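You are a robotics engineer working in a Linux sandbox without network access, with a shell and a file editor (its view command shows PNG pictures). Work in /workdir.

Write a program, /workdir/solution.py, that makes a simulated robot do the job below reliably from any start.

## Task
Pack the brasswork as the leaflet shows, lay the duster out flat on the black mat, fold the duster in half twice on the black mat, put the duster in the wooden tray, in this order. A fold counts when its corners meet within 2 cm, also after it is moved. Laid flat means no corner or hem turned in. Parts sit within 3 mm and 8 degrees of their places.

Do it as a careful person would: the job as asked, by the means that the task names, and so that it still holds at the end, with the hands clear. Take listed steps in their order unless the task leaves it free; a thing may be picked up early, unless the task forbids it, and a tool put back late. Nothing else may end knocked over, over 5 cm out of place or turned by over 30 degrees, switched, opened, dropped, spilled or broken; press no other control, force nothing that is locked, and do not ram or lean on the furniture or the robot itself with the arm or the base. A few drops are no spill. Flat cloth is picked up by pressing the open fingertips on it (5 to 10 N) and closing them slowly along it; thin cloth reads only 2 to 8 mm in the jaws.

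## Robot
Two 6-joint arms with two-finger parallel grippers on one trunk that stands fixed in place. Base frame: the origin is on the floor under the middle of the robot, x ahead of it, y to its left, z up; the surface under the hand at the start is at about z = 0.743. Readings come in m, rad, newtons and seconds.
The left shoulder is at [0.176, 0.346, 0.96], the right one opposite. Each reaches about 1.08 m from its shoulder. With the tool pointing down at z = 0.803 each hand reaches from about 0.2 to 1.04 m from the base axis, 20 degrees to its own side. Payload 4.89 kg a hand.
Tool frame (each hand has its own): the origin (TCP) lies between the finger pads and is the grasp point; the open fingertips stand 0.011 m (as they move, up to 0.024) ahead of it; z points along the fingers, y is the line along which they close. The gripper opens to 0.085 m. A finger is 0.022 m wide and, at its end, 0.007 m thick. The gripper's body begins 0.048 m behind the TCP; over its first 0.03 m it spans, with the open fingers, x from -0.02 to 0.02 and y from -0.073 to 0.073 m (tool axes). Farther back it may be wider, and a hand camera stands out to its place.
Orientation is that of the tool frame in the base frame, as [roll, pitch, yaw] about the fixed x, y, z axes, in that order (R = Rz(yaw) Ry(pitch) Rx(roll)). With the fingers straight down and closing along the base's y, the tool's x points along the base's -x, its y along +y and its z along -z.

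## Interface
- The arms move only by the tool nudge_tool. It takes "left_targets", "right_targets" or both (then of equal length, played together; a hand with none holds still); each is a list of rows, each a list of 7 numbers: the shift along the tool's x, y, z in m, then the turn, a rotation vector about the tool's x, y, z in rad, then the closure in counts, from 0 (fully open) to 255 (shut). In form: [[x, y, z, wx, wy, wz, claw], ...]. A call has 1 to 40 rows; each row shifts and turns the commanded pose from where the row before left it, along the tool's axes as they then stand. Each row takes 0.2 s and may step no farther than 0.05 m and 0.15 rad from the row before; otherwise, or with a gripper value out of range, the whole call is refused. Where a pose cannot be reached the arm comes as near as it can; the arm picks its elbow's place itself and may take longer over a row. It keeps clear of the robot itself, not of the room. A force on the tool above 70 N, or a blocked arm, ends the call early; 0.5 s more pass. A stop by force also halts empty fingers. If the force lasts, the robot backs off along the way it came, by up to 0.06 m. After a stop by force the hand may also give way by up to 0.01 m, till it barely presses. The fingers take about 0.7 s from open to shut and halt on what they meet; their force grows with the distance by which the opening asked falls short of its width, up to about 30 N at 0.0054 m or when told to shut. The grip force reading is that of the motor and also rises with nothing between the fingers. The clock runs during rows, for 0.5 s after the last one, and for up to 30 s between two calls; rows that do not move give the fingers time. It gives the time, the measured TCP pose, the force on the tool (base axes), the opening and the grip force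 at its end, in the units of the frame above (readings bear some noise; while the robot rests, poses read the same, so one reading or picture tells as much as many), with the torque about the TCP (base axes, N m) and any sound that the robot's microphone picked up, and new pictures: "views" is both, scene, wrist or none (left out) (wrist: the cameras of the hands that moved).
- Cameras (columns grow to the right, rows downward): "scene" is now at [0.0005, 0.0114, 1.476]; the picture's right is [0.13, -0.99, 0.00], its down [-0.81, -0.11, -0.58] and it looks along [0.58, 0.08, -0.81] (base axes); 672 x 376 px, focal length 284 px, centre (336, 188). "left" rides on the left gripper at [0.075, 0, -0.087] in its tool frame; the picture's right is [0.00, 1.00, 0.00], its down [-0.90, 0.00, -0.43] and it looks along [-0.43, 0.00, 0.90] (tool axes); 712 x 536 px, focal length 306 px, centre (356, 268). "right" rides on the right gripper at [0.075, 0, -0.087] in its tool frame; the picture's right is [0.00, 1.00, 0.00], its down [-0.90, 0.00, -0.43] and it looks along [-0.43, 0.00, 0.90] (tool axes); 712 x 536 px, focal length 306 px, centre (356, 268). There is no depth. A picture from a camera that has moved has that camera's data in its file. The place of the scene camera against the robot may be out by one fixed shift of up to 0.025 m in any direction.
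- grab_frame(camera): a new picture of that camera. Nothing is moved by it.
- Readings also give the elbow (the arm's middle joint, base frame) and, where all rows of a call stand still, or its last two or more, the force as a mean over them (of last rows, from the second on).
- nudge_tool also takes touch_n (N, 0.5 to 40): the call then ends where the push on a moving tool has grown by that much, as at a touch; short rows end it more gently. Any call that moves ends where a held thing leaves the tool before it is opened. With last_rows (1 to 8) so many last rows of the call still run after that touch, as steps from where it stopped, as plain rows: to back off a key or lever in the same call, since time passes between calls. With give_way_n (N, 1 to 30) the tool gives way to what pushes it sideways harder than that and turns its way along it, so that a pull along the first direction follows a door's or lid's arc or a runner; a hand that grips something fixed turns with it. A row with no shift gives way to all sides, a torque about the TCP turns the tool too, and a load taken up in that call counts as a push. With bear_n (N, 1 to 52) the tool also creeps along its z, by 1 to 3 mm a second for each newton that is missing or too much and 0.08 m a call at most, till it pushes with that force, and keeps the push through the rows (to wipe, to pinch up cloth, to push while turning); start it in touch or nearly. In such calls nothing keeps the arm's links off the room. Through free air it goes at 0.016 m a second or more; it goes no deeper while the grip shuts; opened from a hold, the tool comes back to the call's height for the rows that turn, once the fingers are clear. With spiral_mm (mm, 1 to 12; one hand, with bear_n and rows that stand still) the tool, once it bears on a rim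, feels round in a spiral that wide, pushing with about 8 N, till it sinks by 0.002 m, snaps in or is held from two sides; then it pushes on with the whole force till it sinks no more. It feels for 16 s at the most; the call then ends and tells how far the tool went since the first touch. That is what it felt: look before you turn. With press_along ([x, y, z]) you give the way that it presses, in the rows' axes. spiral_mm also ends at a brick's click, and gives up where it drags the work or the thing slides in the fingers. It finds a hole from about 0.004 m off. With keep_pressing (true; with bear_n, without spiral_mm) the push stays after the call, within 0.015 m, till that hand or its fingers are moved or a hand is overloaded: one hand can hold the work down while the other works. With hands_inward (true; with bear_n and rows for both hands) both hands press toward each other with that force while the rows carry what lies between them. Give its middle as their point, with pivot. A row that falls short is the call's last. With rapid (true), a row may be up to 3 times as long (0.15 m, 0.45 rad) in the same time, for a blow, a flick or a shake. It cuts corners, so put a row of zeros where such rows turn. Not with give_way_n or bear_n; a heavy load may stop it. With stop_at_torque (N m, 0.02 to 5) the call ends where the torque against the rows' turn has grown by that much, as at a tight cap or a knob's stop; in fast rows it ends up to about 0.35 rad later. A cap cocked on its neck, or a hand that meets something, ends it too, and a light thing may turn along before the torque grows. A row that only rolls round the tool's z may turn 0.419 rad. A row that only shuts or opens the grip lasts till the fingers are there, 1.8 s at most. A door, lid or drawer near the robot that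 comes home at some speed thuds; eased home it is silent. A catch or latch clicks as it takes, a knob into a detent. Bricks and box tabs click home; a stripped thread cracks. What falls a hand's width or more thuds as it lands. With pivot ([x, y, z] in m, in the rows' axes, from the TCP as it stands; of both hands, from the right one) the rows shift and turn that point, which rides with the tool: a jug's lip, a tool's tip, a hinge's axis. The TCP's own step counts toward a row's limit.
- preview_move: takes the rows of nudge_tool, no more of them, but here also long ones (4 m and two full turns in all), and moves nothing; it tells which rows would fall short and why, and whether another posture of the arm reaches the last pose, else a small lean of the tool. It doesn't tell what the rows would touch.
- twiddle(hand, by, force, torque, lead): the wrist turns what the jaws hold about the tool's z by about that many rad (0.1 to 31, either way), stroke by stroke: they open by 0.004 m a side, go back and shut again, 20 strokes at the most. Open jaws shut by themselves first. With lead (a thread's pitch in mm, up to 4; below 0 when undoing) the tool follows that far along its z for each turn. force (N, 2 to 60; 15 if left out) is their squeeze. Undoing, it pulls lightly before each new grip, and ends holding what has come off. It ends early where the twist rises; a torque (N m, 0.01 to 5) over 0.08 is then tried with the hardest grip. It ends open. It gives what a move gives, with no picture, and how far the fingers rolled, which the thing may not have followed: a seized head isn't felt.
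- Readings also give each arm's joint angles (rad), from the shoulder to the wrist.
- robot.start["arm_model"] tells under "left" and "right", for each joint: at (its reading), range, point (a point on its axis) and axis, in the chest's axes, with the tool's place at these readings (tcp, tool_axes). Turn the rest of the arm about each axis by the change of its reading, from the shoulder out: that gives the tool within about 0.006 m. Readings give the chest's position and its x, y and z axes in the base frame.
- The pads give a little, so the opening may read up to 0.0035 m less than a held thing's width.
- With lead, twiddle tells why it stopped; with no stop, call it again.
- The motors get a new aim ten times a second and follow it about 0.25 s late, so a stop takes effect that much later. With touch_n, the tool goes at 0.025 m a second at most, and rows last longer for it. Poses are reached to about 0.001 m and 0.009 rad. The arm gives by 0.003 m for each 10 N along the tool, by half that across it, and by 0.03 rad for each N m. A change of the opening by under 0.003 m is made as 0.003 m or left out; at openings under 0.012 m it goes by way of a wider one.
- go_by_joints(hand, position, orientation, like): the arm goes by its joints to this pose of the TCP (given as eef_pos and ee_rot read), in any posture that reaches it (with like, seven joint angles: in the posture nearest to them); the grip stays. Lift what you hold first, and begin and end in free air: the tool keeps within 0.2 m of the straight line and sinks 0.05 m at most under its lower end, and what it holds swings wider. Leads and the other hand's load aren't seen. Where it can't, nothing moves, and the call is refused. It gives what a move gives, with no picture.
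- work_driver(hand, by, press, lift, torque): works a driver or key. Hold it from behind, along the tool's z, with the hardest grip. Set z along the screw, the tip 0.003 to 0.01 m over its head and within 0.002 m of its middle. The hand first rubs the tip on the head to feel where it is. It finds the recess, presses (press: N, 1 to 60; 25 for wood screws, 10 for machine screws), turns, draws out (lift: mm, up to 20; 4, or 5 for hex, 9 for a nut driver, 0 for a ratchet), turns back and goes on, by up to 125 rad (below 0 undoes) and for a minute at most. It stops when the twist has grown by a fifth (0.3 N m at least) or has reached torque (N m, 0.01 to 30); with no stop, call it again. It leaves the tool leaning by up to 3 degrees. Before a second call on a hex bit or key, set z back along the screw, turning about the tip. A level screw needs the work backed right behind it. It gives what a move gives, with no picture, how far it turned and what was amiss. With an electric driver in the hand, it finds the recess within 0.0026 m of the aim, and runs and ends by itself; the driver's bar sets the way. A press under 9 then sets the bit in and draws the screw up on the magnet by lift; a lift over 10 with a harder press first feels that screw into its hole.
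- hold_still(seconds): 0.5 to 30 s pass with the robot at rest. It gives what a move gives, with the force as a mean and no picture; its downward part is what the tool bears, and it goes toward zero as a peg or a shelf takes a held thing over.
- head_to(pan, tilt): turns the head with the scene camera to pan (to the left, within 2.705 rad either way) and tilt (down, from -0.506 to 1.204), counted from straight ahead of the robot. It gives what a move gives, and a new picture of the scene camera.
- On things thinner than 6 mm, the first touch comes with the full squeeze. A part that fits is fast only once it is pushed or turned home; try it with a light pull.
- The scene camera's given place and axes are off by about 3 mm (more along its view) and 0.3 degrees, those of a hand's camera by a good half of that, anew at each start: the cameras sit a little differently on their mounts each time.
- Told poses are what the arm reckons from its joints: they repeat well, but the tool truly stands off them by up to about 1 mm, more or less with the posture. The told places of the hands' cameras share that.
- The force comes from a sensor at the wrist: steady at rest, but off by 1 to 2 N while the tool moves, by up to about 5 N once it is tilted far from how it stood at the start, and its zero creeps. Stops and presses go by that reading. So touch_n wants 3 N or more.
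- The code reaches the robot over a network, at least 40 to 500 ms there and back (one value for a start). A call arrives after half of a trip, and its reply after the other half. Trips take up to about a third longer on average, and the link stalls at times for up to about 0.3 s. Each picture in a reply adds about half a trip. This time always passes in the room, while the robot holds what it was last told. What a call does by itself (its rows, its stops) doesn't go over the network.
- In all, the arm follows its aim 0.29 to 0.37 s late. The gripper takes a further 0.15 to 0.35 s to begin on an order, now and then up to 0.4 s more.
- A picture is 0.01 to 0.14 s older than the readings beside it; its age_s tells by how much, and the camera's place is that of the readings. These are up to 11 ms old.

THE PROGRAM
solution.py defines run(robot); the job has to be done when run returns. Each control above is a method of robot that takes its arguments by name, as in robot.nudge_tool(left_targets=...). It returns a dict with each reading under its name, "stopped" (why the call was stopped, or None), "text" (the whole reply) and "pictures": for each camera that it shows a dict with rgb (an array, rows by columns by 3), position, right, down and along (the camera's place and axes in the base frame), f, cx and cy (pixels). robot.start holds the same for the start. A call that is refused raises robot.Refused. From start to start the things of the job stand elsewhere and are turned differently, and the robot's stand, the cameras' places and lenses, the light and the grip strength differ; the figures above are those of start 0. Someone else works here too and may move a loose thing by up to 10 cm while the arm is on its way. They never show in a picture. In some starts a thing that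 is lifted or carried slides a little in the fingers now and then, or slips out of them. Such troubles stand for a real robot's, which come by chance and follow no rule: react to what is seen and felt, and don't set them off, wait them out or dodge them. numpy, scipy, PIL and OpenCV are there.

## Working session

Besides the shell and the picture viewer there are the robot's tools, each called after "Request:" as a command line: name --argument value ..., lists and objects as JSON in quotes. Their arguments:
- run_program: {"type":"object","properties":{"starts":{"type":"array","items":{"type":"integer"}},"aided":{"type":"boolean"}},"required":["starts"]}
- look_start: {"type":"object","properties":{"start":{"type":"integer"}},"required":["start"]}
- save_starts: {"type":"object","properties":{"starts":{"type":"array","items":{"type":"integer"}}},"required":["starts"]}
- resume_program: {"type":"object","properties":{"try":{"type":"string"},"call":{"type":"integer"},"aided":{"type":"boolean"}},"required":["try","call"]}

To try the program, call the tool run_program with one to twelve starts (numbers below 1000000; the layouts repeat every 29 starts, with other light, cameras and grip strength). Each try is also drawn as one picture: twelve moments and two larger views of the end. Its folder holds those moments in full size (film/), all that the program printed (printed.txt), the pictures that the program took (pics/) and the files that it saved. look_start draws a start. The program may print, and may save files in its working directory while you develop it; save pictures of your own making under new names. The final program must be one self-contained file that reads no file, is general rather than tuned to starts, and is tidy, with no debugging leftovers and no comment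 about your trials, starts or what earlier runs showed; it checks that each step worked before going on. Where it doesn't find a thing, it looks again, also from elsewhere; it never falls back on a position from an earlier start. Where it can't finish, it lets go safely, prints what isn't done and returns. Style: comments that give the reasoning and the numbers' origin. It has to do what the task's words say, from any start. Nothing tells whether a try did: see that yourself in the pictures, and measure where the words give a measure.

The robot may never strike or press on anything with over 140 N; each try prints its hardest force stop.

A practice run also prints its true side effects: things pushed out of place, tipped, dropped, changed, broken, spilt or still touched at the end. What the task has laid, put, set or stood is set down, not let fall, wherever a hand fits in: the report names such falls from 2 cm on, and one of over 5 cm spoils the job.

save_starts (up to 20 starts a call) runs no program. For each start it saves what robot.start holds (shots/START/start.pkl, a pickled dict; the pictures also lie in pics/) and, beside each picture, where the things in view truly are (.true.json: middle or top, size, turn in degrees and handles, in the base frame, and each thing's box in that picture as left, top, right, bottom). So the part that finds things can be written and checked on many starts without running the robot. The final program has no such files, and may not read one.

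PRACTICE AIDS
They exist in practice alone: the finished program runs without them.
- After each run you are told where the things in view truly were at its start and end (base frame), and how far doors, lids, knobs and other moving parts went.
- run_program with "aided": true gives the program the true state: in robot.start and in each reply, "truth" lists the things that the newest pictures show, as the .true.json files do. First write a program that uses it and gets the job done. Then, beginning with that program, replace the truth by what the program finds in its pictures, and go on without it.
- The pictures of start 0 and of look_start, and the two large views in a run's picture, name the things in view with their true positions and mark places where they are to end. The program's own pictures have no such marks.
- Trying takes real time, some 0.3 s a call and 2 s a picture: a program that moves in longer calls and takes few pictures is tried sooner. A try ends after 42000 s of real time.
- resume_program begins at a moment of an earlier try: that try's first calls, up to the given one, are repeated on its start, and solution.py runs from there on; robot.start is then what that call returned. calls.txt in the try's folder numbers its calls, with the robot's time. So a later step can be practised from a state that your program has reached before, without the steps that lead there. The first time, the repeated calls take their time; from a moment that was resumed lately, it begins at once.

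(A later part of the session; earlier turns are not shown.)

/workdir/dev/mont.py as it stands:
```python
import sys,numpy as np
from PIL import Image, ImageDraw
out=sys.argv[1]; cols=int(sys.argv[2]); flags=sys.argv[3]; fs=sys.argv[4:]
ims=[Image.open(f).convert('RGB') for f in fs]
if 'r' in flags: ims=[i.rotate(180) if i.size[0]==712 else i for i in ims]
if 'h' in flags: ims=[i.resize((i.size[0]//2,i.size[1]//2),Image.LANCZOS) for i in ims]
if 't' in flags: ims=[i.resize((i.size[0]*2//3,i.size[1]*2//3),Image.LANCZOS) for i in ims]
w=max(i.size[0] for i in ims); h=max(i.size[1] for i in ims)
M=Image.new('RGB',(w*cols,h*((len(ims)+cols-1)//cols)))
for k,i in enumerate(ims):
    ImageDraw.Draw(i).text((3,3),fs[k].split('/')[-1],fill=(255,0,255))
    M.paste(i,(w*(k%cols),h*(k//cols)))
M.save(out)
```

View /workdir/dev/m.png

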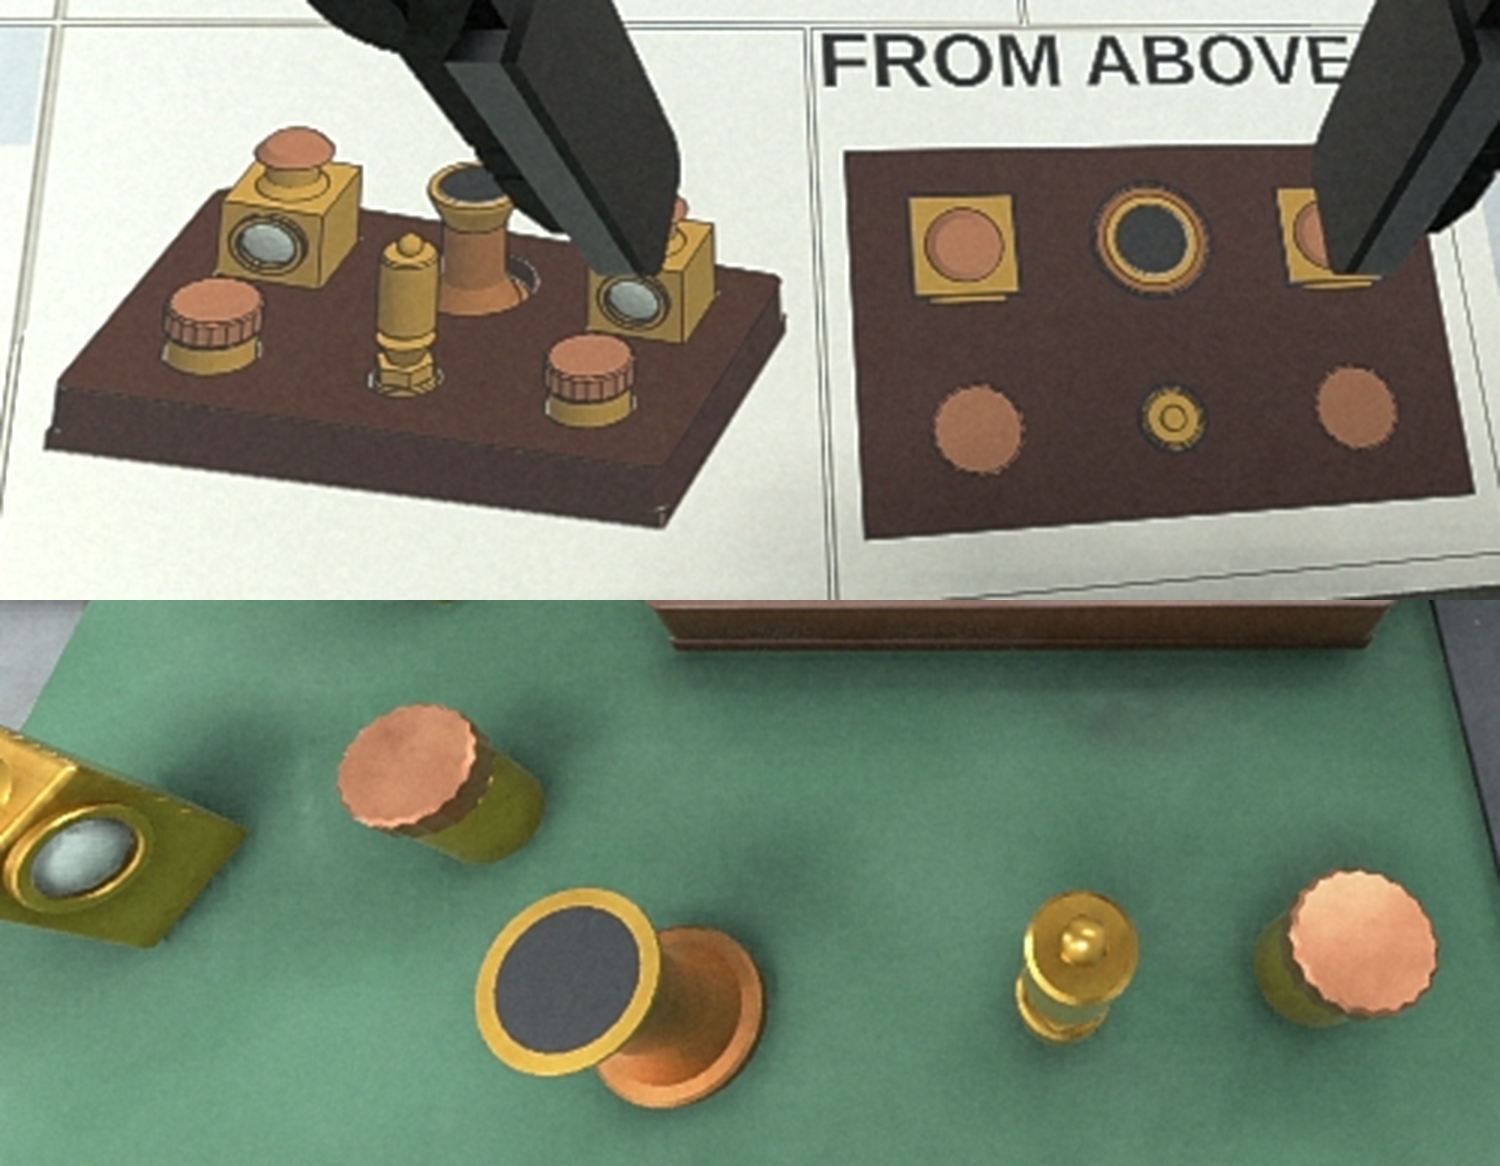

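View /workdir/runs/004_start0/film.png

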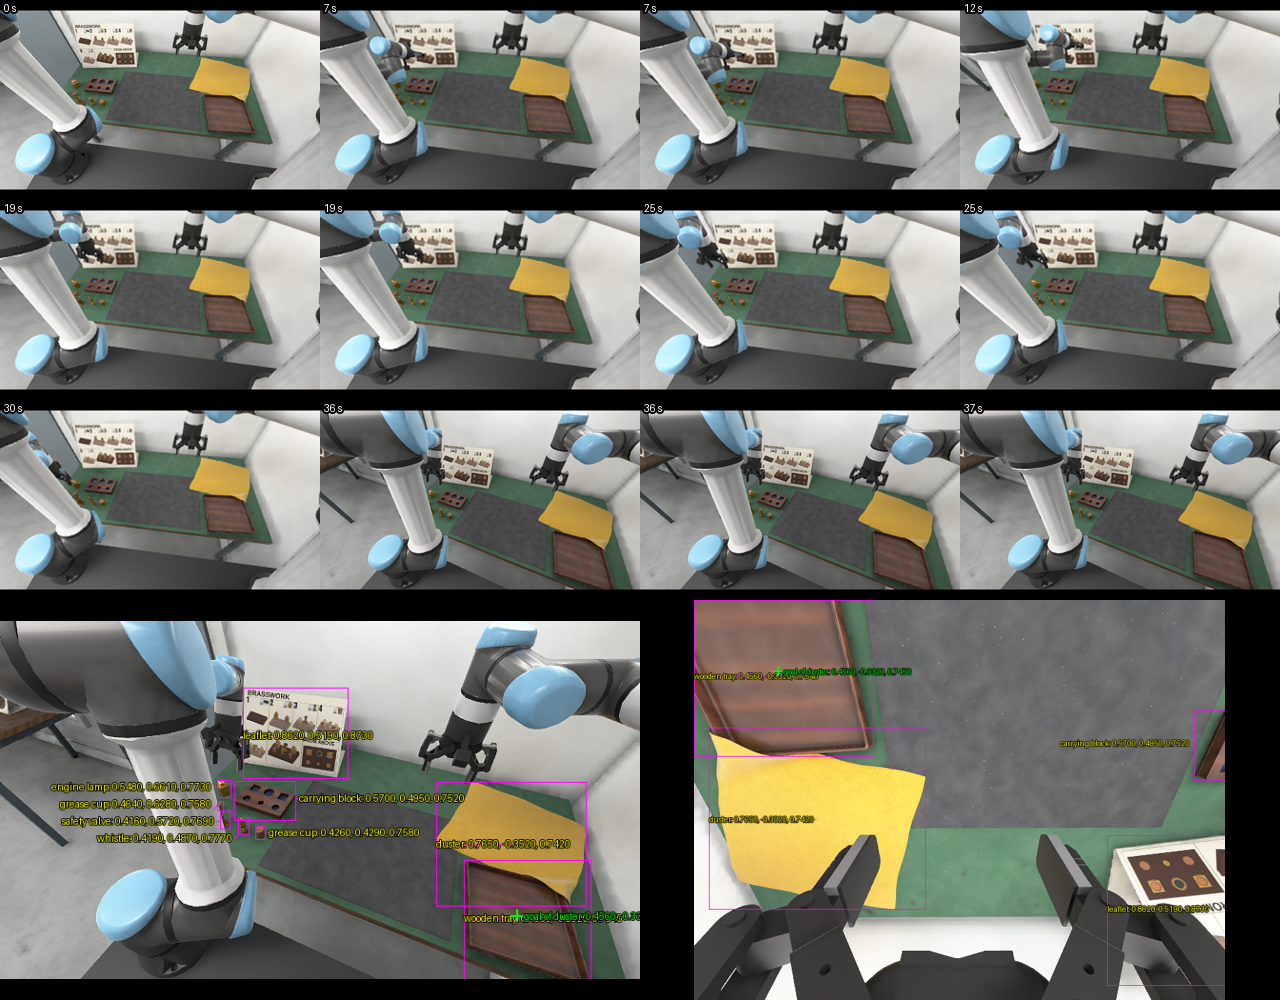

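```bash
cd /workdir; cat > dev/base0.py <<'E'
import numpy as np, cv2, pickle, time
from scipy.spatial.transform import Rotation as Rot
np.set_printoptions(suppress=True, precision=4, linewidth=200)
L, R = 'left', 'right'
def down(yaw=0.0, pitch=0.0, roll=0.0):
    return Rot.from_euler('z', yaw) * Rot.from_euler('y', -pitch) * Rot.from_euler('x', roll) * Rot.from_matrix(np.diag([-1., 1., -1.]))
def counts(gap):
    return float(np.clip(255 * (1 - gap / 0.085), 0, 255))
class B:
    def __init__(s, robot):
        s.r = robot; s.last = robot.start
        s.claw = {h: (255 if s.last[h + '_finger_gap'] < 0.012 else counts(s.last[h + '_finger_gap'])) for h in (L, R)}
    def pose(s, h):
        return np.array(s.last[h + '_eef_pos']), Rot.from_euler('xyz', s.last[h + '_ee_rot'])
    def show(s, tag, hs):
        for h in hs:
            print(tag, h, np.array(s.last[h + '_eef_pos']), 'F', s.last[h + '_contact_force'], 'gap', s.last[h + '_finger_gap'], s.last[h + '_finger_force'], s.last['stopped'], 't', s.last['time'])
    def path(s, ways, step=0.045, tag='path', **kw):
        """ways: {hand: [(p, R), ...]}"""
        cur = {h: s.pose(h) for h in ways}
        rows = {h: [] for h in ways}
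        for k in range(len(next(iter(ways.values())))):
            tg = {h: (np.array(ways[h][k][0], float), ways[h][k][1] if ways[h][k][1] is not None else cur[h][1]) for h in ways}
            n = 1
            for h in ways:
                n = max(n, np.ceil(np.linalg.norm(tg[h][0] - cur[h][0]) / step), np.ceil((cur[h][1].inv() * tg[h][1]).magnitude() / 0.14))
            for h in ways:
                w = (cur[h][1].inv() * tg[h][1]).as_rotvec()
                for i in range(int(n)):
                    Ri = cur[h][1] * Rot.from_rotvec(w * i / n)
                    rows[h].append([float(v) for v in [*Ri.inv().apply((tg[h][0] - cur[h][0]) / n), *(w / n), s.claw[h]]])
                cur[h] = tg[h]
        N = len(next(iter(rows.values())))
        for i in range(0, N, 40):
            s.last = s.r.nudge_tool(**{h + '_targets': rows[h][i:i + 40] for h in ways}, **kw)
            if s.last['stopped']: break
        s.show(tag, ways)
        return s.last
    def go(s, h, p, R=None, step=0.045, **kw):
        return s.path({h: [(p, R)]}, step, **kw)
    def grip(s, hs, seq, **kw):
        s.last = s.r.nudge_tool(**{h + '_targets': [[0, 0, 0, 0, 0, 0, float(c)] for c in seq] for h in hs}, **kw)
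        for h in hs: s.claw[h] = float(seq[-1])
        s.show('grip', hs)
        return s.last
    def snap(s, cam, name=None):
        r = s.r.grab_frame(camera=cam)
        if name: pickle.dump(r, open(name + '.pkl', 'wb'))
        if 'truth' in r: s.last['truth'] = r['truth']
        return r
    def thing(s, name):
        return [t for t in s.last.get('truth', []) if t['name'] == name]
    def corners(s, tag=''):
        d = s.thing('duster')
        if d:
            print('DUSTER', tag, {k: v for k, v in d[0].items() if k not in ('box', 'name', 'corners')})
            return np.array(d[0]['own_corners'])
E
cat dev/base0.py > solution.py; cat >> solution.py <<'E'

def run(robot):
    b = B(robot)
    C = b.corners()
    g = np.array([0.72, -0.175, 0.79])
    b.claw[R] = counts(0.05)
    b.path({L: [([0.60, 0.2, 1.0], down(-0.7)), ([0.62, -0.03, 0.80], down(-1.0, 0.7))], R: [([0.72, -0.175, 0.95], down()), (g, down())]})
    r = b.go(R, g - [0, 0, 0.05], touch_n=4); print(r['text'])
    b.snap(R)
    r = b.grip([R], list(np.linspace(counts(0.05), 255, 13)), bear_n=7); print(r['text'])
    b.snap(R); b.snap(L); b.corners()
    p, _ = b.pose(R)
    b.go(R, p + [0, 0, 0.03], step=0.01)
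    b.snap(R); b.snap(L); b.corners()
    b.go(L, [0.55, 0.4, 1.0], down(-0.5))
    b.go(R, [0.52, 0.2, 0.80], step=0.02)
    b.snap('scene'); b.corners()
    b.go(R, [0.52, 0.2, 0.772], step=0.02)
    b.grip([R], [counts(0.04)] * 2)
    b.go(R, [0.55, 0.0, 1.1])
    b.snap('scene'); b.snap(R); b.corners()
E
```

```text
(no output)
```

Request:
run_program --starts '[22]' --aided true

```text
start 22: the program ran to its end; ended at 36 s after 17 calls; force stops 0; side effects: none; picture: runs/005_start22/film.png
truly, at the start (base frame, m): engine lamp middle [0.412, 0.612, 0.773], turned 100.0 degrees; safety valve middle [0.49, 0.472, 0.769], turned 46.0 degrees; engine lamp middle [0.602, 0.68, 0.773], turned 6.0 degrees; grease cup middle [0.504, 0.402, 0.758], turned 92.0 degrees; whistle middle [0.432, 0.46, 0.777], turned 139.0 degrees; grease cup middle [0.519, 0.641, 0.758], turned 133.0 degrees; duster middle [0.853, -0.321, 0.741], its own corners [[0.652, -0.131, 0.744], [0.666, -0.513, 0.741], [1.044, -0.505, 0.741], [1.031, -0.123, 0.741]], 100% lying open; black mat top [0.585, 0.1, 0.743], turned 90.0 degrees; brass tray top [0.508, -0.35, 0.745], turned -88.0 degrees; wooden tray middle [0.508, -0.35, 0.754], turned -88.0 degrees
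truly, at the end (base frame, m): engine lamp middle [0.412, 0.612, 0.773], turned 100.0 degrees; safety valve middle [0.49, 0.472, 0.769], turned 46.0 degrees; engine lamp middle [0.602, 0.68, 0.773], turned 6.0 degrees; grease cup middle [0.504, 0.402, 0.758], turned 92.0 degrees; whistle middle [0.432, 0.46, 0.777], turned 139.0 degrees; grease cup middle [0.519, 0.641, 0.758], turned 133.0 degrees; duster middle [0.852, -0.323, 0.741], its own corners [[0.654, -0.139, 0.744], [0.666, -0.513, 0.741], [1.045, -0.505, 0.741], [1.027, -0.123, 0.741]], 100% lying open; black mat top [0.585, 0.1, 0.743], turned 90.0 degrees; brass tray top [0.508, -0.35, 0.745], turned -88.0 degrees; carrying block middle [0.62, 0.495, 0.752], turned -90.0 degrees; leaflet middle [0.922, 0.523, 0.873], turned -92.0 degrees
n, tilt: [0.197, 0.953]
stopped in row 2 (right hand): the force on the tool changed by as much as was asked; the commanded pose now lies on the row's line, as far along as the tool got
grip right [ 0.7205 -0.1741  0.7689] F [0.4, 1.9, 5.4] gap 0.0 24.1 None t 14.2
time: 14.2
left_eef_pos: [0.6193, -0.0291, 0.7987]
left_ee_rot: [3.138, 0.7, 2.14]
left_contact_force: [2.9, -1.0, 1.6]
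left_mean force: [2.76, -0.89, 1.4]
left_wrist_torque: [0.16, 0.36, -0.18]
left_finger_gap: 0.0853
left_finger_force: 0.1
left_joint angles: [0.354, 0.742, 0.0, 1.908, 3.243, 1.175, -0.524]
left_elbow: [0.3269, 0.314, 1.2731]
right_eef_pos: [0.7205, -0.1741, 0.7689]
right_ee_rot: [3.136, 0.002, 3.138]
right_contact_force: [0.4, 1.9, 5.4]
right_mean force: [-0.23, 3.62, 7.14]
right_wrist_torque: [0.06, 0.02, 0.03]
right_finger_gap: 0.0
right_finger_force: 24.1
right_joint angles: [0.162, 0.764, 0.0, 1.517, 2.283, 1.566, 0.168]
right_elbow: [0.349, -0.3651, 1.267]
right joints allow a turn about the tool's z of: [2.793, -3.142]
chest position: [-0.0001, 0.0001, 0.96]
chest axes: [[1.0, 0.0, 0.0001], [0.0, 1.0, -0.0001], [-0.0001, 0.0001, 1.0]]
head pan, tilt: [0.197, 0.953]
DUSTER  {'centre': [0.852, -0.323, 0.741], 'top_z': 0.749, 'own_corners': [[0.656, -0.14, 0.744], [0.666, -0.513, 0.741], [1.045, -0.505, 0.741], [1.027, -0.123, 0.741]], 'lies_open': 1.0}
path right [ 0.7198 -0.1754  0.7842] F [-0.1, -0.2, -0.4] gap 0.0 24.1 stopped in row 3 (right hand): the held thing left the tool; the commanded pose is now the measured one t 16.8
DUSTER  {'centre': [0.852, -0.323, 0.741], 'top_z': 0.75, 'own_corners': [[0.654, -0.139, 0.744], [0.666, -0.513, 0.741], [1.045, -0.505, 0.741], [1.027, -0.123, 0.741]], 'lies_open': 1.0}
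path left [0.5494 0.3994 1.0001] F [0.0, 0.1, -0.4] gap 0.0853 0.1 None t 22.2
path right [0.5207 0.1997 0.8   ] F [-0.2, -0.1, -0.2] gap 0.0 24.2 None t 27.6
DUSTER  {'centre': [0.852, -0.323, 0.741], 'top_z': 0.75, 'own_corners': [[0.654, -0.139, 0.744], [0.666, -0.513, 0.741], [1.045, -0.505, 0.741], [1.027, -0.123, 0.741]], 'lies_open': 1.0}
path right [0.5202 0.1996 0.7727] F [0.1, -0.1, 0.1] gap 0.0 23.9 None t 29.7
grip right [0.5202 0.1995 0.7728] F [0.2, -0.1, 0.0] gap 0.04 0.2 None t 31.7
path right [0.5499 0.0001 1.0988] F [0.0, 0.5, -0.3] gap 0.04 0.0 None t 34.6
DUSTER  {'centre': [0.852, -0.323, 0.741], 'top_z': 0.75, 'own_corners': [[0.654, -0.139, 0.744], [0.666, -0.513, 0.741], [1.045, -0.505, 0.741], [1.027, -0.123, 0.741]], 'lies_open': 1.0}
```

```bash
cd /workdir; D=runs/005_start22; ls $D/pics/*.png; grep -E "^(path|grip|DUSTER|stopped)" $D/printed.txt | head -8; python3 dev/mont.py dev/m.png 2 r $(ls $D/pics/*.png | sed -n 4,8p)
```

```text
runs/005_start22/pics/000_left.png
runs/005_start22/pics/000_right.png
runs/005_start22/pics/000_scene.png
runs/005_start22/pics/004_right.png
runs/005_start22/pics/007_right.png
runs/005_start22/pics/008_left.png
runs/005_start22/pics/010_right.png
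runs/005_start22/pics/011_left.png
runs/005_start22/pics/016_scene.png
runs/005_start22/pics/021_scene.png
runs/005_start22/pics/022_right.png
DUSTER  {'centre': [0.853, -0.321, 0.741], 'top_z': 0.744, 'own_corners': [[0.652, -0.131, 0.744], [0.666, -0.513, 0.741], [1.044, -0.505, 0.741], [1.031, -0.123, 0.741]], 'lies_open': 1.0}
path left [ 0.6193 -0.0291  0.7986] F [2.5, -0.9, 1.4] gap 0.0853 0.2 None t 6.0
path right [ 0.7203 -0.1752  0.7899] F [0.2, -0.5, -0.2] gap 0.0505 0.1 None t 6.0
path right [ 0.7202 -0.1752  0.7662] F [-0.3, -0.7, 1.4] gap 0.0505 0.1 stopped in row 2 (right hand): the force on the tool changed by as much as was asked; the commanded pose now lies on the row's line, as far along as the tool got t 8.3
stopped in row 2 (right hand): the force on the tool changed by as much as was asked; the commanded pose now lies on the row's line, as far along as the tool got
grip right [ 0.7205 -0.1741  0.7689] F [0.4, 1.9, 5.4] gap 0.0 24.1 None t 14.2
DUSTER  {'centre': [0.852, -0.323, 0.741], 'top_z': 0.749, 'own_corners': [[0.656, -0.14, 0.744], [0.666, -0.513, 0.741], [1.045, -0.505, 0.741], [1.027, -0.123, 0.741]], 'lies_open': 1.0}
path right [ 0.7198 -0.1754  0.7842] F [-0.1, -0.2, -0.4] gap 0.0 24.1 stopped in row 3 (right hand): the held thing left the tool; the commanded pose is now the measured one t 16.8
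```

View /workdir/dev/m.png

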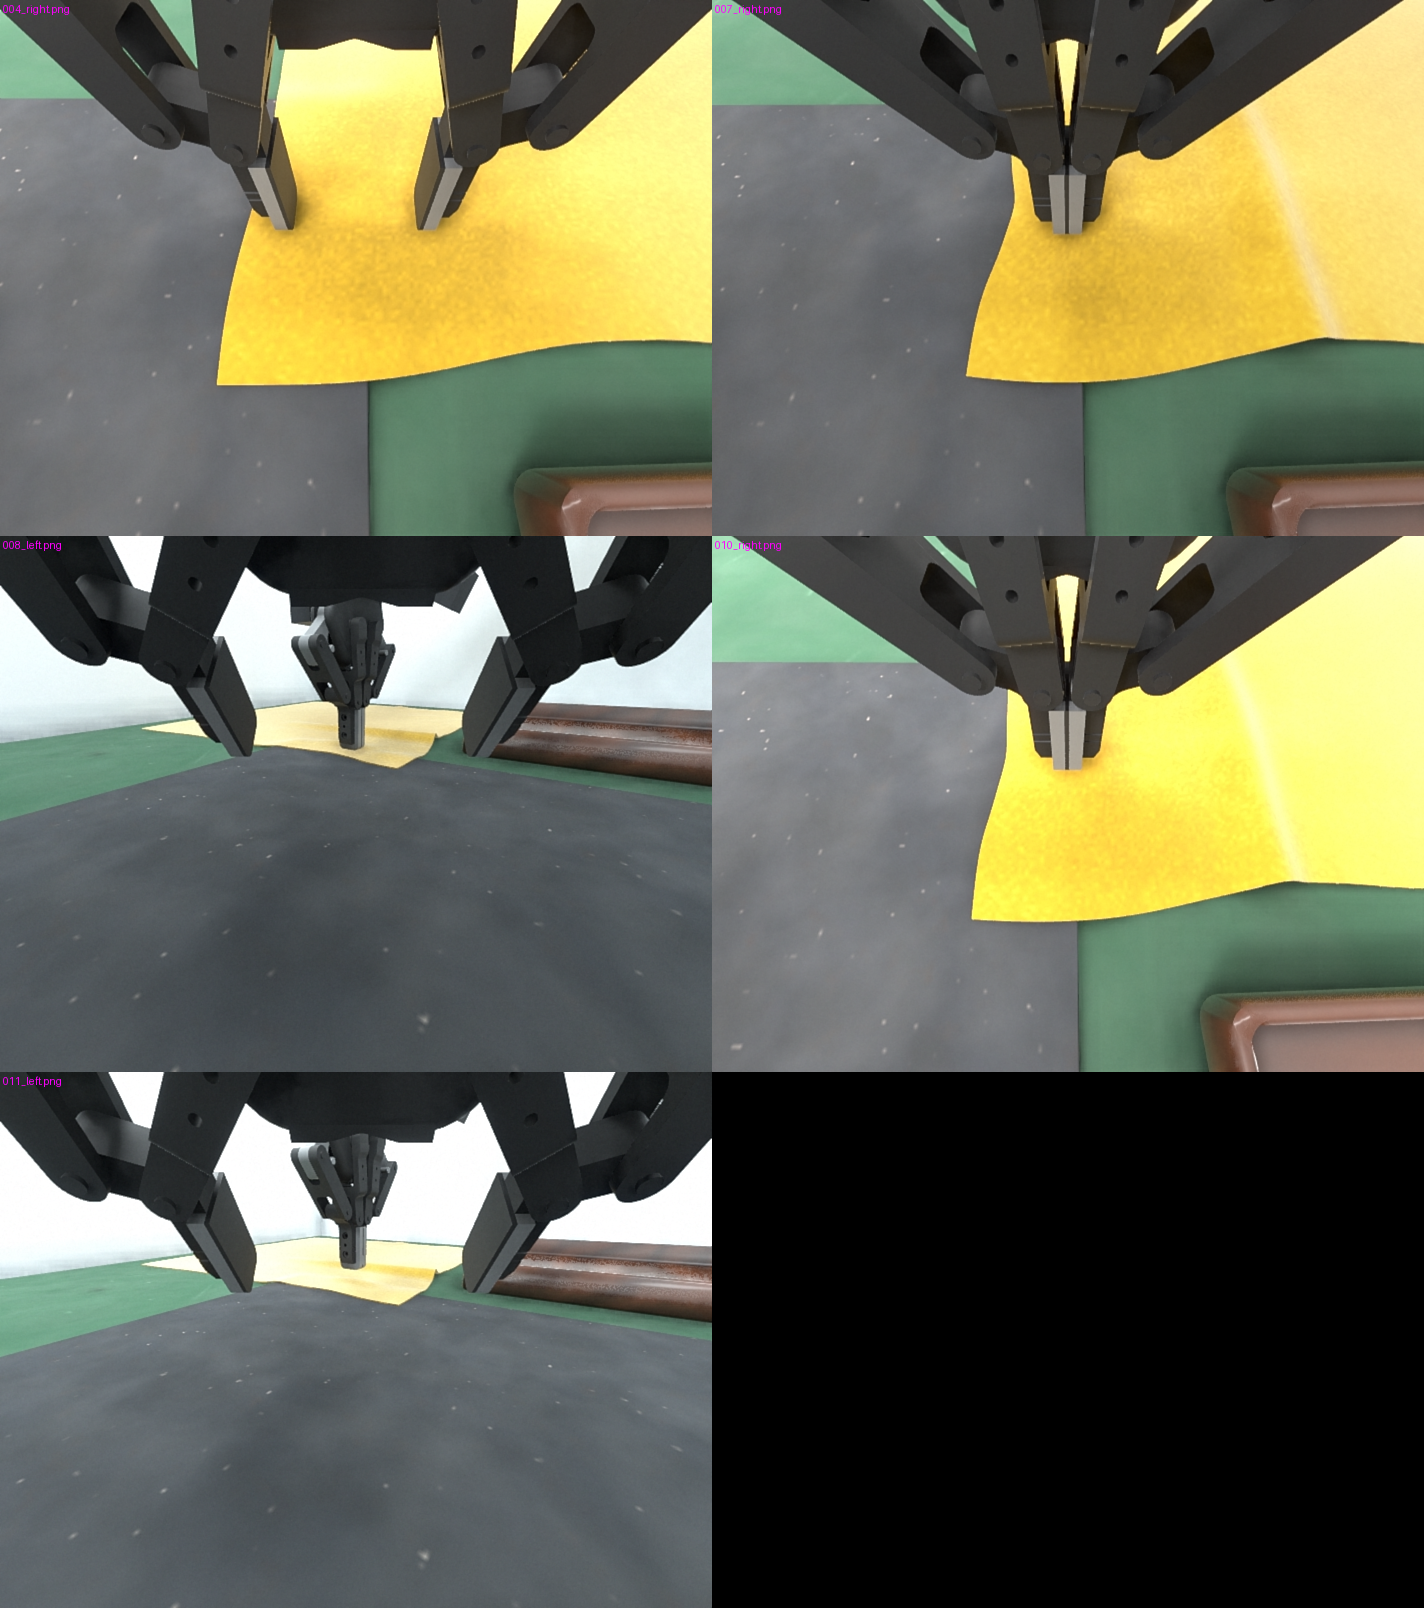

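```bash
cd /workdir; cat dev/base0.py > solution.py; cat >> solution.py <<'E'

def pinch(b, h, xy, yaw, gap, f, n, pics=True):
    g = np.array([*xy, 0.785])
    b.claw[h] = counts(gap)
    b.path({h: [(g + [0, 0, 0.06], down(yaw)), (g, down(yaw))]})
    b.go(h, g - [0, 0, 0.04], touch_n=3)
    c0 = counts(gap)
    r = b.grip([h], [c0] * 4 + list(np.linspace(c0, 255, n)), bear_n=f)
    print('PINCH', xy, yaw, gap, f, n, '->', r[h + '_finger_gap'], 'truth' in r); b.corners()
    if pics: b.snap(h); b.corners()
    p, _ = b.pose(h)
    r = b.go(h, p + [0, 0, 0.05], step=0.01)
    if pics: b.snap(h)
    b.corners()
    b.go(h, p + [0, 0, 0.005], step=0.02)
    b.grip([h], [counts(0.06)] * 2)
    b.go(h, p + [0, 0, 0.08])

def run(robot):
    b = B(robot)
    C = b.corners()
    pinch(b, R, (0.72, -0.44), 0, 0.085, 7, 18)
    pinch(b, R, (0.88, -0.44), 0, 0.05, 7, 13)
    pinch(b, R, (0.88, -0.2), 0, 0.07, 9, 20)
    b.go(R, [0.8, -0.3, 1.0], down(0, -0.2))
    b.snap(R); b.corners()
E
```

```text
(no output)
```

Request:
run_program --starts '[22]' --aided true

```text
start 22: the program ran to its end; ended at 69 s after 29 calls; force stops 0; side effects: none; picture: runs/006_start22/film.png
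truly, at the start (base frame, m): engine lamp middle [0.412, 0.612, 0.773], turned 100.0 degrees; safety valve middle [0.49, 0.472, 0.769], turned 46.0 degrees; engine lamp middle [0.602, 0.68, 0.773], turned 6.0 degrees; grease cup middle [0.504, 0.402, 0.758], turned 92.0 degrees; whistle middle [0.432, 0.46, 0.777], turned 139.0 degrees; grease cup middle [0.519, 0.641, 0.758], turned 133.0 degrees; duster middle [0.853, -0.321, 0.741], its own corners [[0.652, -0.131, 0.744], [0.666, -0.513, 0.741], [1.044, -0.505, 0.741], [1.031, -0.123, 0.741]], 100% lying open; black mat top [0.585, 0.1, 0.743], turned 90.0 degrees; brass tray top [0.508, -0.35, 0.745], turned -88.0 degrees; wooden tray middle [0.508, -0.35, 0.754], turned -88.0 degrees
truly, at the end (base frame, m): engine lamp middle [0.412, 0.612, 0.773], turned 100.0 degrees; safety valve middle [0.49, 0.472, 0.769], turned 46.0 degrees; engine lamp middle [0.602, 0.68, 0.773], turned 6.0 degrees; grease cup middle [0.504, 0.402, 0.758], turned 92.0 degrees; whistle middle [0.432, 0.46, 0.777], turned 139.0 degrees; grease cup middle [0.519, 0.641, 0.758], turned 133.0 degrees; duster middle [0.847, -0.31, 0.743], its own corners [[0.674, -0.123, 0.744], [0.668, -0.498, 0.741], [1.044, -0.477, 0.741], [0.98, -0.105, 0.741]], 92% lying open; black mat top [0.585, 0.1, 0.743], turned 90.0 degrees; brass tray top [0.508, -0.35, 0.745], turned -88.0 degrees; wooden tray middle [0.508, -0.35, 0.754], turned -88.0 degrees
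tre': [0.842, -0.335, 0.742], 'top_z': 0.77, 'own_corners': [[0.636, -0.163, 0.744], [0.654, -0.489, 0.741], [1.029, -0.519, 0.741], [1.014, -0.137, 0.741]], 'lies_open': 0.97}
path right [ 0.7992 -0.4353  0.8104] F [0.7, -0.1, -0.1] gap 0.0 23.7 None t 36.2
DUSTER  {'centre': [0.842, -0.335, 0.742], 'top_z': 0.77, 'own_corners': [[0.636, -0.163, 0.744], [0.654, -0.489, 0.741], [1.029, -0.519, 0.741], [1.014, -0.137, 0.741]], 'lies_open': 0.97}
path right [ 0.7996 -0.4353  0.8051] F [0.2, -0.3, 0.0] gap 0.0 24.0 stopped in row 2 (right hand): the arm was blocked; the commanded pose is now the measured one t 38.2
grip right [ 0.8002 -0.4355  0.8061] F [0.5, -0.2, -0.1] gap 0.0605 0.1 None t 40.5
path right [ 0.8005 -0.4356  0.8154] F [-0.3, -0.1, 0.5] gap 0.0605 0.2 stopped in row 1 (right hand): the arm was blocked; the commanded pose is now the measured one t 41.8
path right [ 0.8788 -0.1993  0.7835] F [0.1, 0.1, 0.0] gap 0.0705 0.0 None t 44.4
path right [ 0.88   -0.2002  0.7585] F [-0.1, -0.7, 1.6] gap 0.0707 0.3 stopped in row 1 (right hand): the force on the tool changed by as much as was asked; the commanded pose now lies on the row's line, as far along as the tool got t 46.8
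grip right [ 0.8808 -0.2002  0.7664] F [0.4, -0.2, 8.4] gap 0.0035 9.3 None t 57.6
PINCH (0.88, -0.2) 0 0.07 9 20 -> 0.0035 True
DUSTER  {'centre': [0.846, -0.315, 0.742], 'top_z': 0.76, 'own_corners': [[0.664, -0.128, 0.744], [0.664, -0.498, 0.741], [1.04, -0.488, 0.741], [0.978, -0.117, 0.741]], 'lies_open': 0.92}
DUSTER  {'centre': [0.846, -0.315, 0.742], 'top_z': 0.76, 'own_corners': [[0.664, -0.128, 0.744], [0.664, -0.498, 0.741], [1.04, -0.488, 0.741], [0.978, -0.117, 0.741]], 'lies_open': 0.92}
path right [ 0.8797 -0.2004  0.8107] F [0.1, -0.6, -0.6] gap 0.0035 9.0 None t 60.5
DUSTER  {'centre': [0.846, -0.311, 0.751], 'top_z': 0.804, 'own_corners': [[0.675, -0.123, 0.744], [0.668, -0.498, 0.741], [1.044, -0.476, 0.741], [0.948, -0.12, 0.741]], 'lies_open': 0.89}
path right [ 0.8809 -0.2001  0.7716] F [0.4, -0.5, 0.0] gap 0.0035 9.0 None t 62.6
grip right [ 0.8809 -0.2001  0.7717] F [0.4, -0.2, -0.3] gap 0.06 0.0 None t 64.8
path right [ 0.8809 -0.2002  0.8458] F [0.4, -0.4, -0.4] gap 0.06 0.1 None t 66.3
path right [ 0.7988 -0.3003  0.9996] F [1.5, -0.2, -0.9] gap 0.06 0.0 None t 68.3
DUSTER  {'centre': [0.847, -0.31, 0.743], 'top_z': 0.768, 'own_corners': [[0.674, -0.123, 0.744], [0.668, -0.498, 0.741], [1.044, -0.477, 0.741], [0.98, -0.105, 0.741]], 'lies_open': 0.92}
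```

```bash
cd /workdir; D=$(ls -d runs/*_start* | tail -1); cut -c1-250 $D/printed.txt; python3 dev/mont.py dev/m.png 2 r $(ls $D/pics/*.png | sed -n 4,9p)
```

```text
DUSTER  {'centre': [0.853, -0.321, 0.741], 'top_z': 0.744, 'own_corners': [[0.652, -0.131, 0.744], [0.666, -0.513, 0.741], [1.044, -0.505, 0.741], [1.031, -0.123, 0.741]], 'lies_open': 1.0}
path right [ 0.7183 -0.438   0.8401] F [0.0, -0.1, 0.2] gap 0.0853 0.1 stopped in row 13 (right hand): the arm was blocked; the commanded pose is now the measured one t 3.4
path right [ 0.7188 -0.4378  0.8288] F [-0.1, -0.3, -0.5] gap 0.0853 0.0 stopped in row 1 (right hand): the force on the tool changed by as much as was asked; the commanded pose now lies on the row's line, as far along as the tool got t 5.2
grip right [ 0.719  -0.4384  0.7661] F [-0.8, 0.3, 5.8] gap 0.002 29.8 None t 14.2
PINCH (0.72, -0.44) 0 0.085 7 18 -> 0.002 True
DUSTER  {'centre': [0.844, -0.333, 0.742], 'top_z': 0.769, 'own_corners': [[0.64, -0.155, 0.744], [0.669, -0.498, 0.745], [1.028, -0.518, 0.741], [1.019, -0.136, 0.741]], 'lies_open': 0.97}
DUSTER  {'centre': [0.844, -0.333, 0.742], 'top_z': 0.769, 'own_corners': [[0.64, -0.155, 0.744], [0.669, -0.498, 0.745], [1.028, -0.518, 0.741], [1.019, -0.136, 0.741]], 'lies_open': 0.97}
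path right [ 0.7181 -0.438   0.8138] F [0.2, -0.1, -0.5] gap 0.002 29.4 None t 17.1
DUSTER  {'centre': [0.842, -0.336, 0.747], 'top_z': 0.814, 'own_corners': [[0.636, -0.163, 0.744], [0.664, -0.489, 0.758], [1.026, -0.519, 0.741], [1.014, -0.137, 0.741]], 'lies_open': 0.95}
path right [ 0.7199 -0.4387  0.7712] F [0.0, -0.4, 0.4] gap 0.002 29.8 None t 19.4
grip right [ 0.7199 -0.4387  0.7716] F [-0.1, -0.4, 0.4] gap 0.06 0.1 None t 21.6
path right [ 0.7188 -0.4389  0.8452] F [0.1, -0.1, -0.5] gap 0.06 0.0 None t 23.1
path right [ 0.7719 -0.4376  0.8452] F [-0.1, -0.5, 0.2] gap 0.05 0.2 stopped in row 4 (right hand): the arm was blocked (forearm on something outside); the commanded pose is now the measured one t 24.6
path right [ 0.7997 -0.4369  0.8193] F [0.1, 0.3, -0.4] gap 0.05 0.1 stopped in row 2 (right hand): the force on the tool changed by as much as was asked; the commanded pose now lies on the row's line, as far along as the tool got t 27.5
grip right [ 0.7998 -0.4353  0.7661] F [0.8, -1.1, 3.0] gap 0.0 24.1 None t 33.4
PINCH (0.88, -0.44) 0 0.05 7 13 -> 0.0 True
DUSTER  {'centre': [0.842, -0.335, 0.742], 'top_z': 0.77, 'own_corners': [[0.636, -0.163, 0.744], [0.654, -0.489, 0.741], [1.028, -0.519, 0.741], [1.014, -0.137, 0.741]], 'lies_open': 0.97}
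DUSTER  {'centre': [0.842, -0.335, 0.742], 'top_z': 0.77, 'own_corners': [[0.636, -0.163, 0.744], [0.654, -0.489, 0.741], [1.029, -0.519, 0.741], [1.014, -0.137, 0.741]], 'lies_open': 0.97}
path right [ 0.7992 -0.4353  0.8104] F [0.7, -0.1, -0.1] gap 0.0 23.7 None t 36.2
DUSTER  {'centre': [0.842, -0.335, 0.742], 'top_z': 0.77, 'own_corners': [[0.636, -0.163, 0.744], [0.654, -0.489, 0.741], [1.029, -0.519, 0.741], [1.014, -0.137, 0.741]], 'lies_open': 0.97}
path right [ 0.7996 -0.4353  0.8051] F [0.2, -0.3, 0.0] gap 0.0 24.0 stopped in row 2 (right hand): the arm was blocked; the commanded pose is now the measured one t 38.2
grip right [ 0.8002 -0.4355  0.8061] F [0.5, -0.2, -0.1] gap 0.0605 0.1 None t 40.5
path right [ 0.8005 -0.4356  0.8154] F [-0.3, -0.1, 0.5] gap 0.0605 0.2 stopped in row 1 (right hand): the arm was blocked; the commanded pose is now the measured one t 41.8
path right [ 0.8788 -0.1993  0.7835] F [0.1, 0.1, 0.0] gap 0.0705 0.0 None t 44.4
path right [ 0.88   -0.2002  0.7585] F [-0.1, -0.7, 1.6] gap 0.0707 0.3 stopped in row 1 (right hand): the force on the tool changed by as much as was asked; the commanded pose now lies on the row's line, as far along as the tool got t 46.8
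grip right [ 0.8808 -0.2002  0.7664] F [0.4, -0.2, 8.4] gap 0.0035 9.3 None t 57.6
PINCH (0.88, -0.2) 0 0.07 9 20 -> 0.0035 True
DUSTER  {'centre': [0.846, -0.315, 0.742], 'top_z': 0.76, 'own_corners': [[0.664, -0.128, 0.744], [0.664, -0.498, 0.741], [1.04, -0.488, 0.741], [0.978, -0.117, 0.741]], 'lies_open': 0.92}
DUSTER  {'centre': [0.846, -0.315, 0.742], 'top_z': 0.76, 'own_corners': [[0.664, -0.128, 0.744], [0.664, -0.498, 0.741], [1.04, -0.488, 0.741], [0.978, -0.117, 0.741]], 'lies_open': 0.92}
path right [ 0.8797 -0.2004  0.8107] F [0.1, -0.6, -0.6] gap 0.0035 9.0 None t 60.5
DUSTER  {'centre': [0.846, -0.311, 0.751], 'top_z': 0.804, 'own_corners': [[0.675, -0.123, 0.744], [0.668, -0.498, 0.741], [1.044, -0.476, 0.741], [0.948, -0.12, 0.741]], 'lies_open': 0.89}
path right [ 0.8809 -0.2001  0.7716] F [0.4, -0.5, 0.0] gap 0.0035 9.0 None t 62.6
grip right [ 0.8809 -0.2001  0.7717] F [0.4, -0.2, -0.3] gap 0.06 0.0 None t 64.8
path right [ 0.8809 -0.2002  0.8458] F [0.4, -0.4, -0.4] gap 0.06 0.1 None t 66.3
path right [ 0.7988 -0.3003  0.9996] F [1.5, -0.2, -0.9] gap 0.06 0.0 None t 68.3
DUSTER  {'centre': [0.847, -0.31, 0.743], 'top_z': 0.768, 'own_corners': [[0.674, -0.123, 0.744], [0.668, -0.498, 0.741], [1.044, -0.477, 0.741], [0.98, -0.105, 0.741]], 'lies_open': 0.92}
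```

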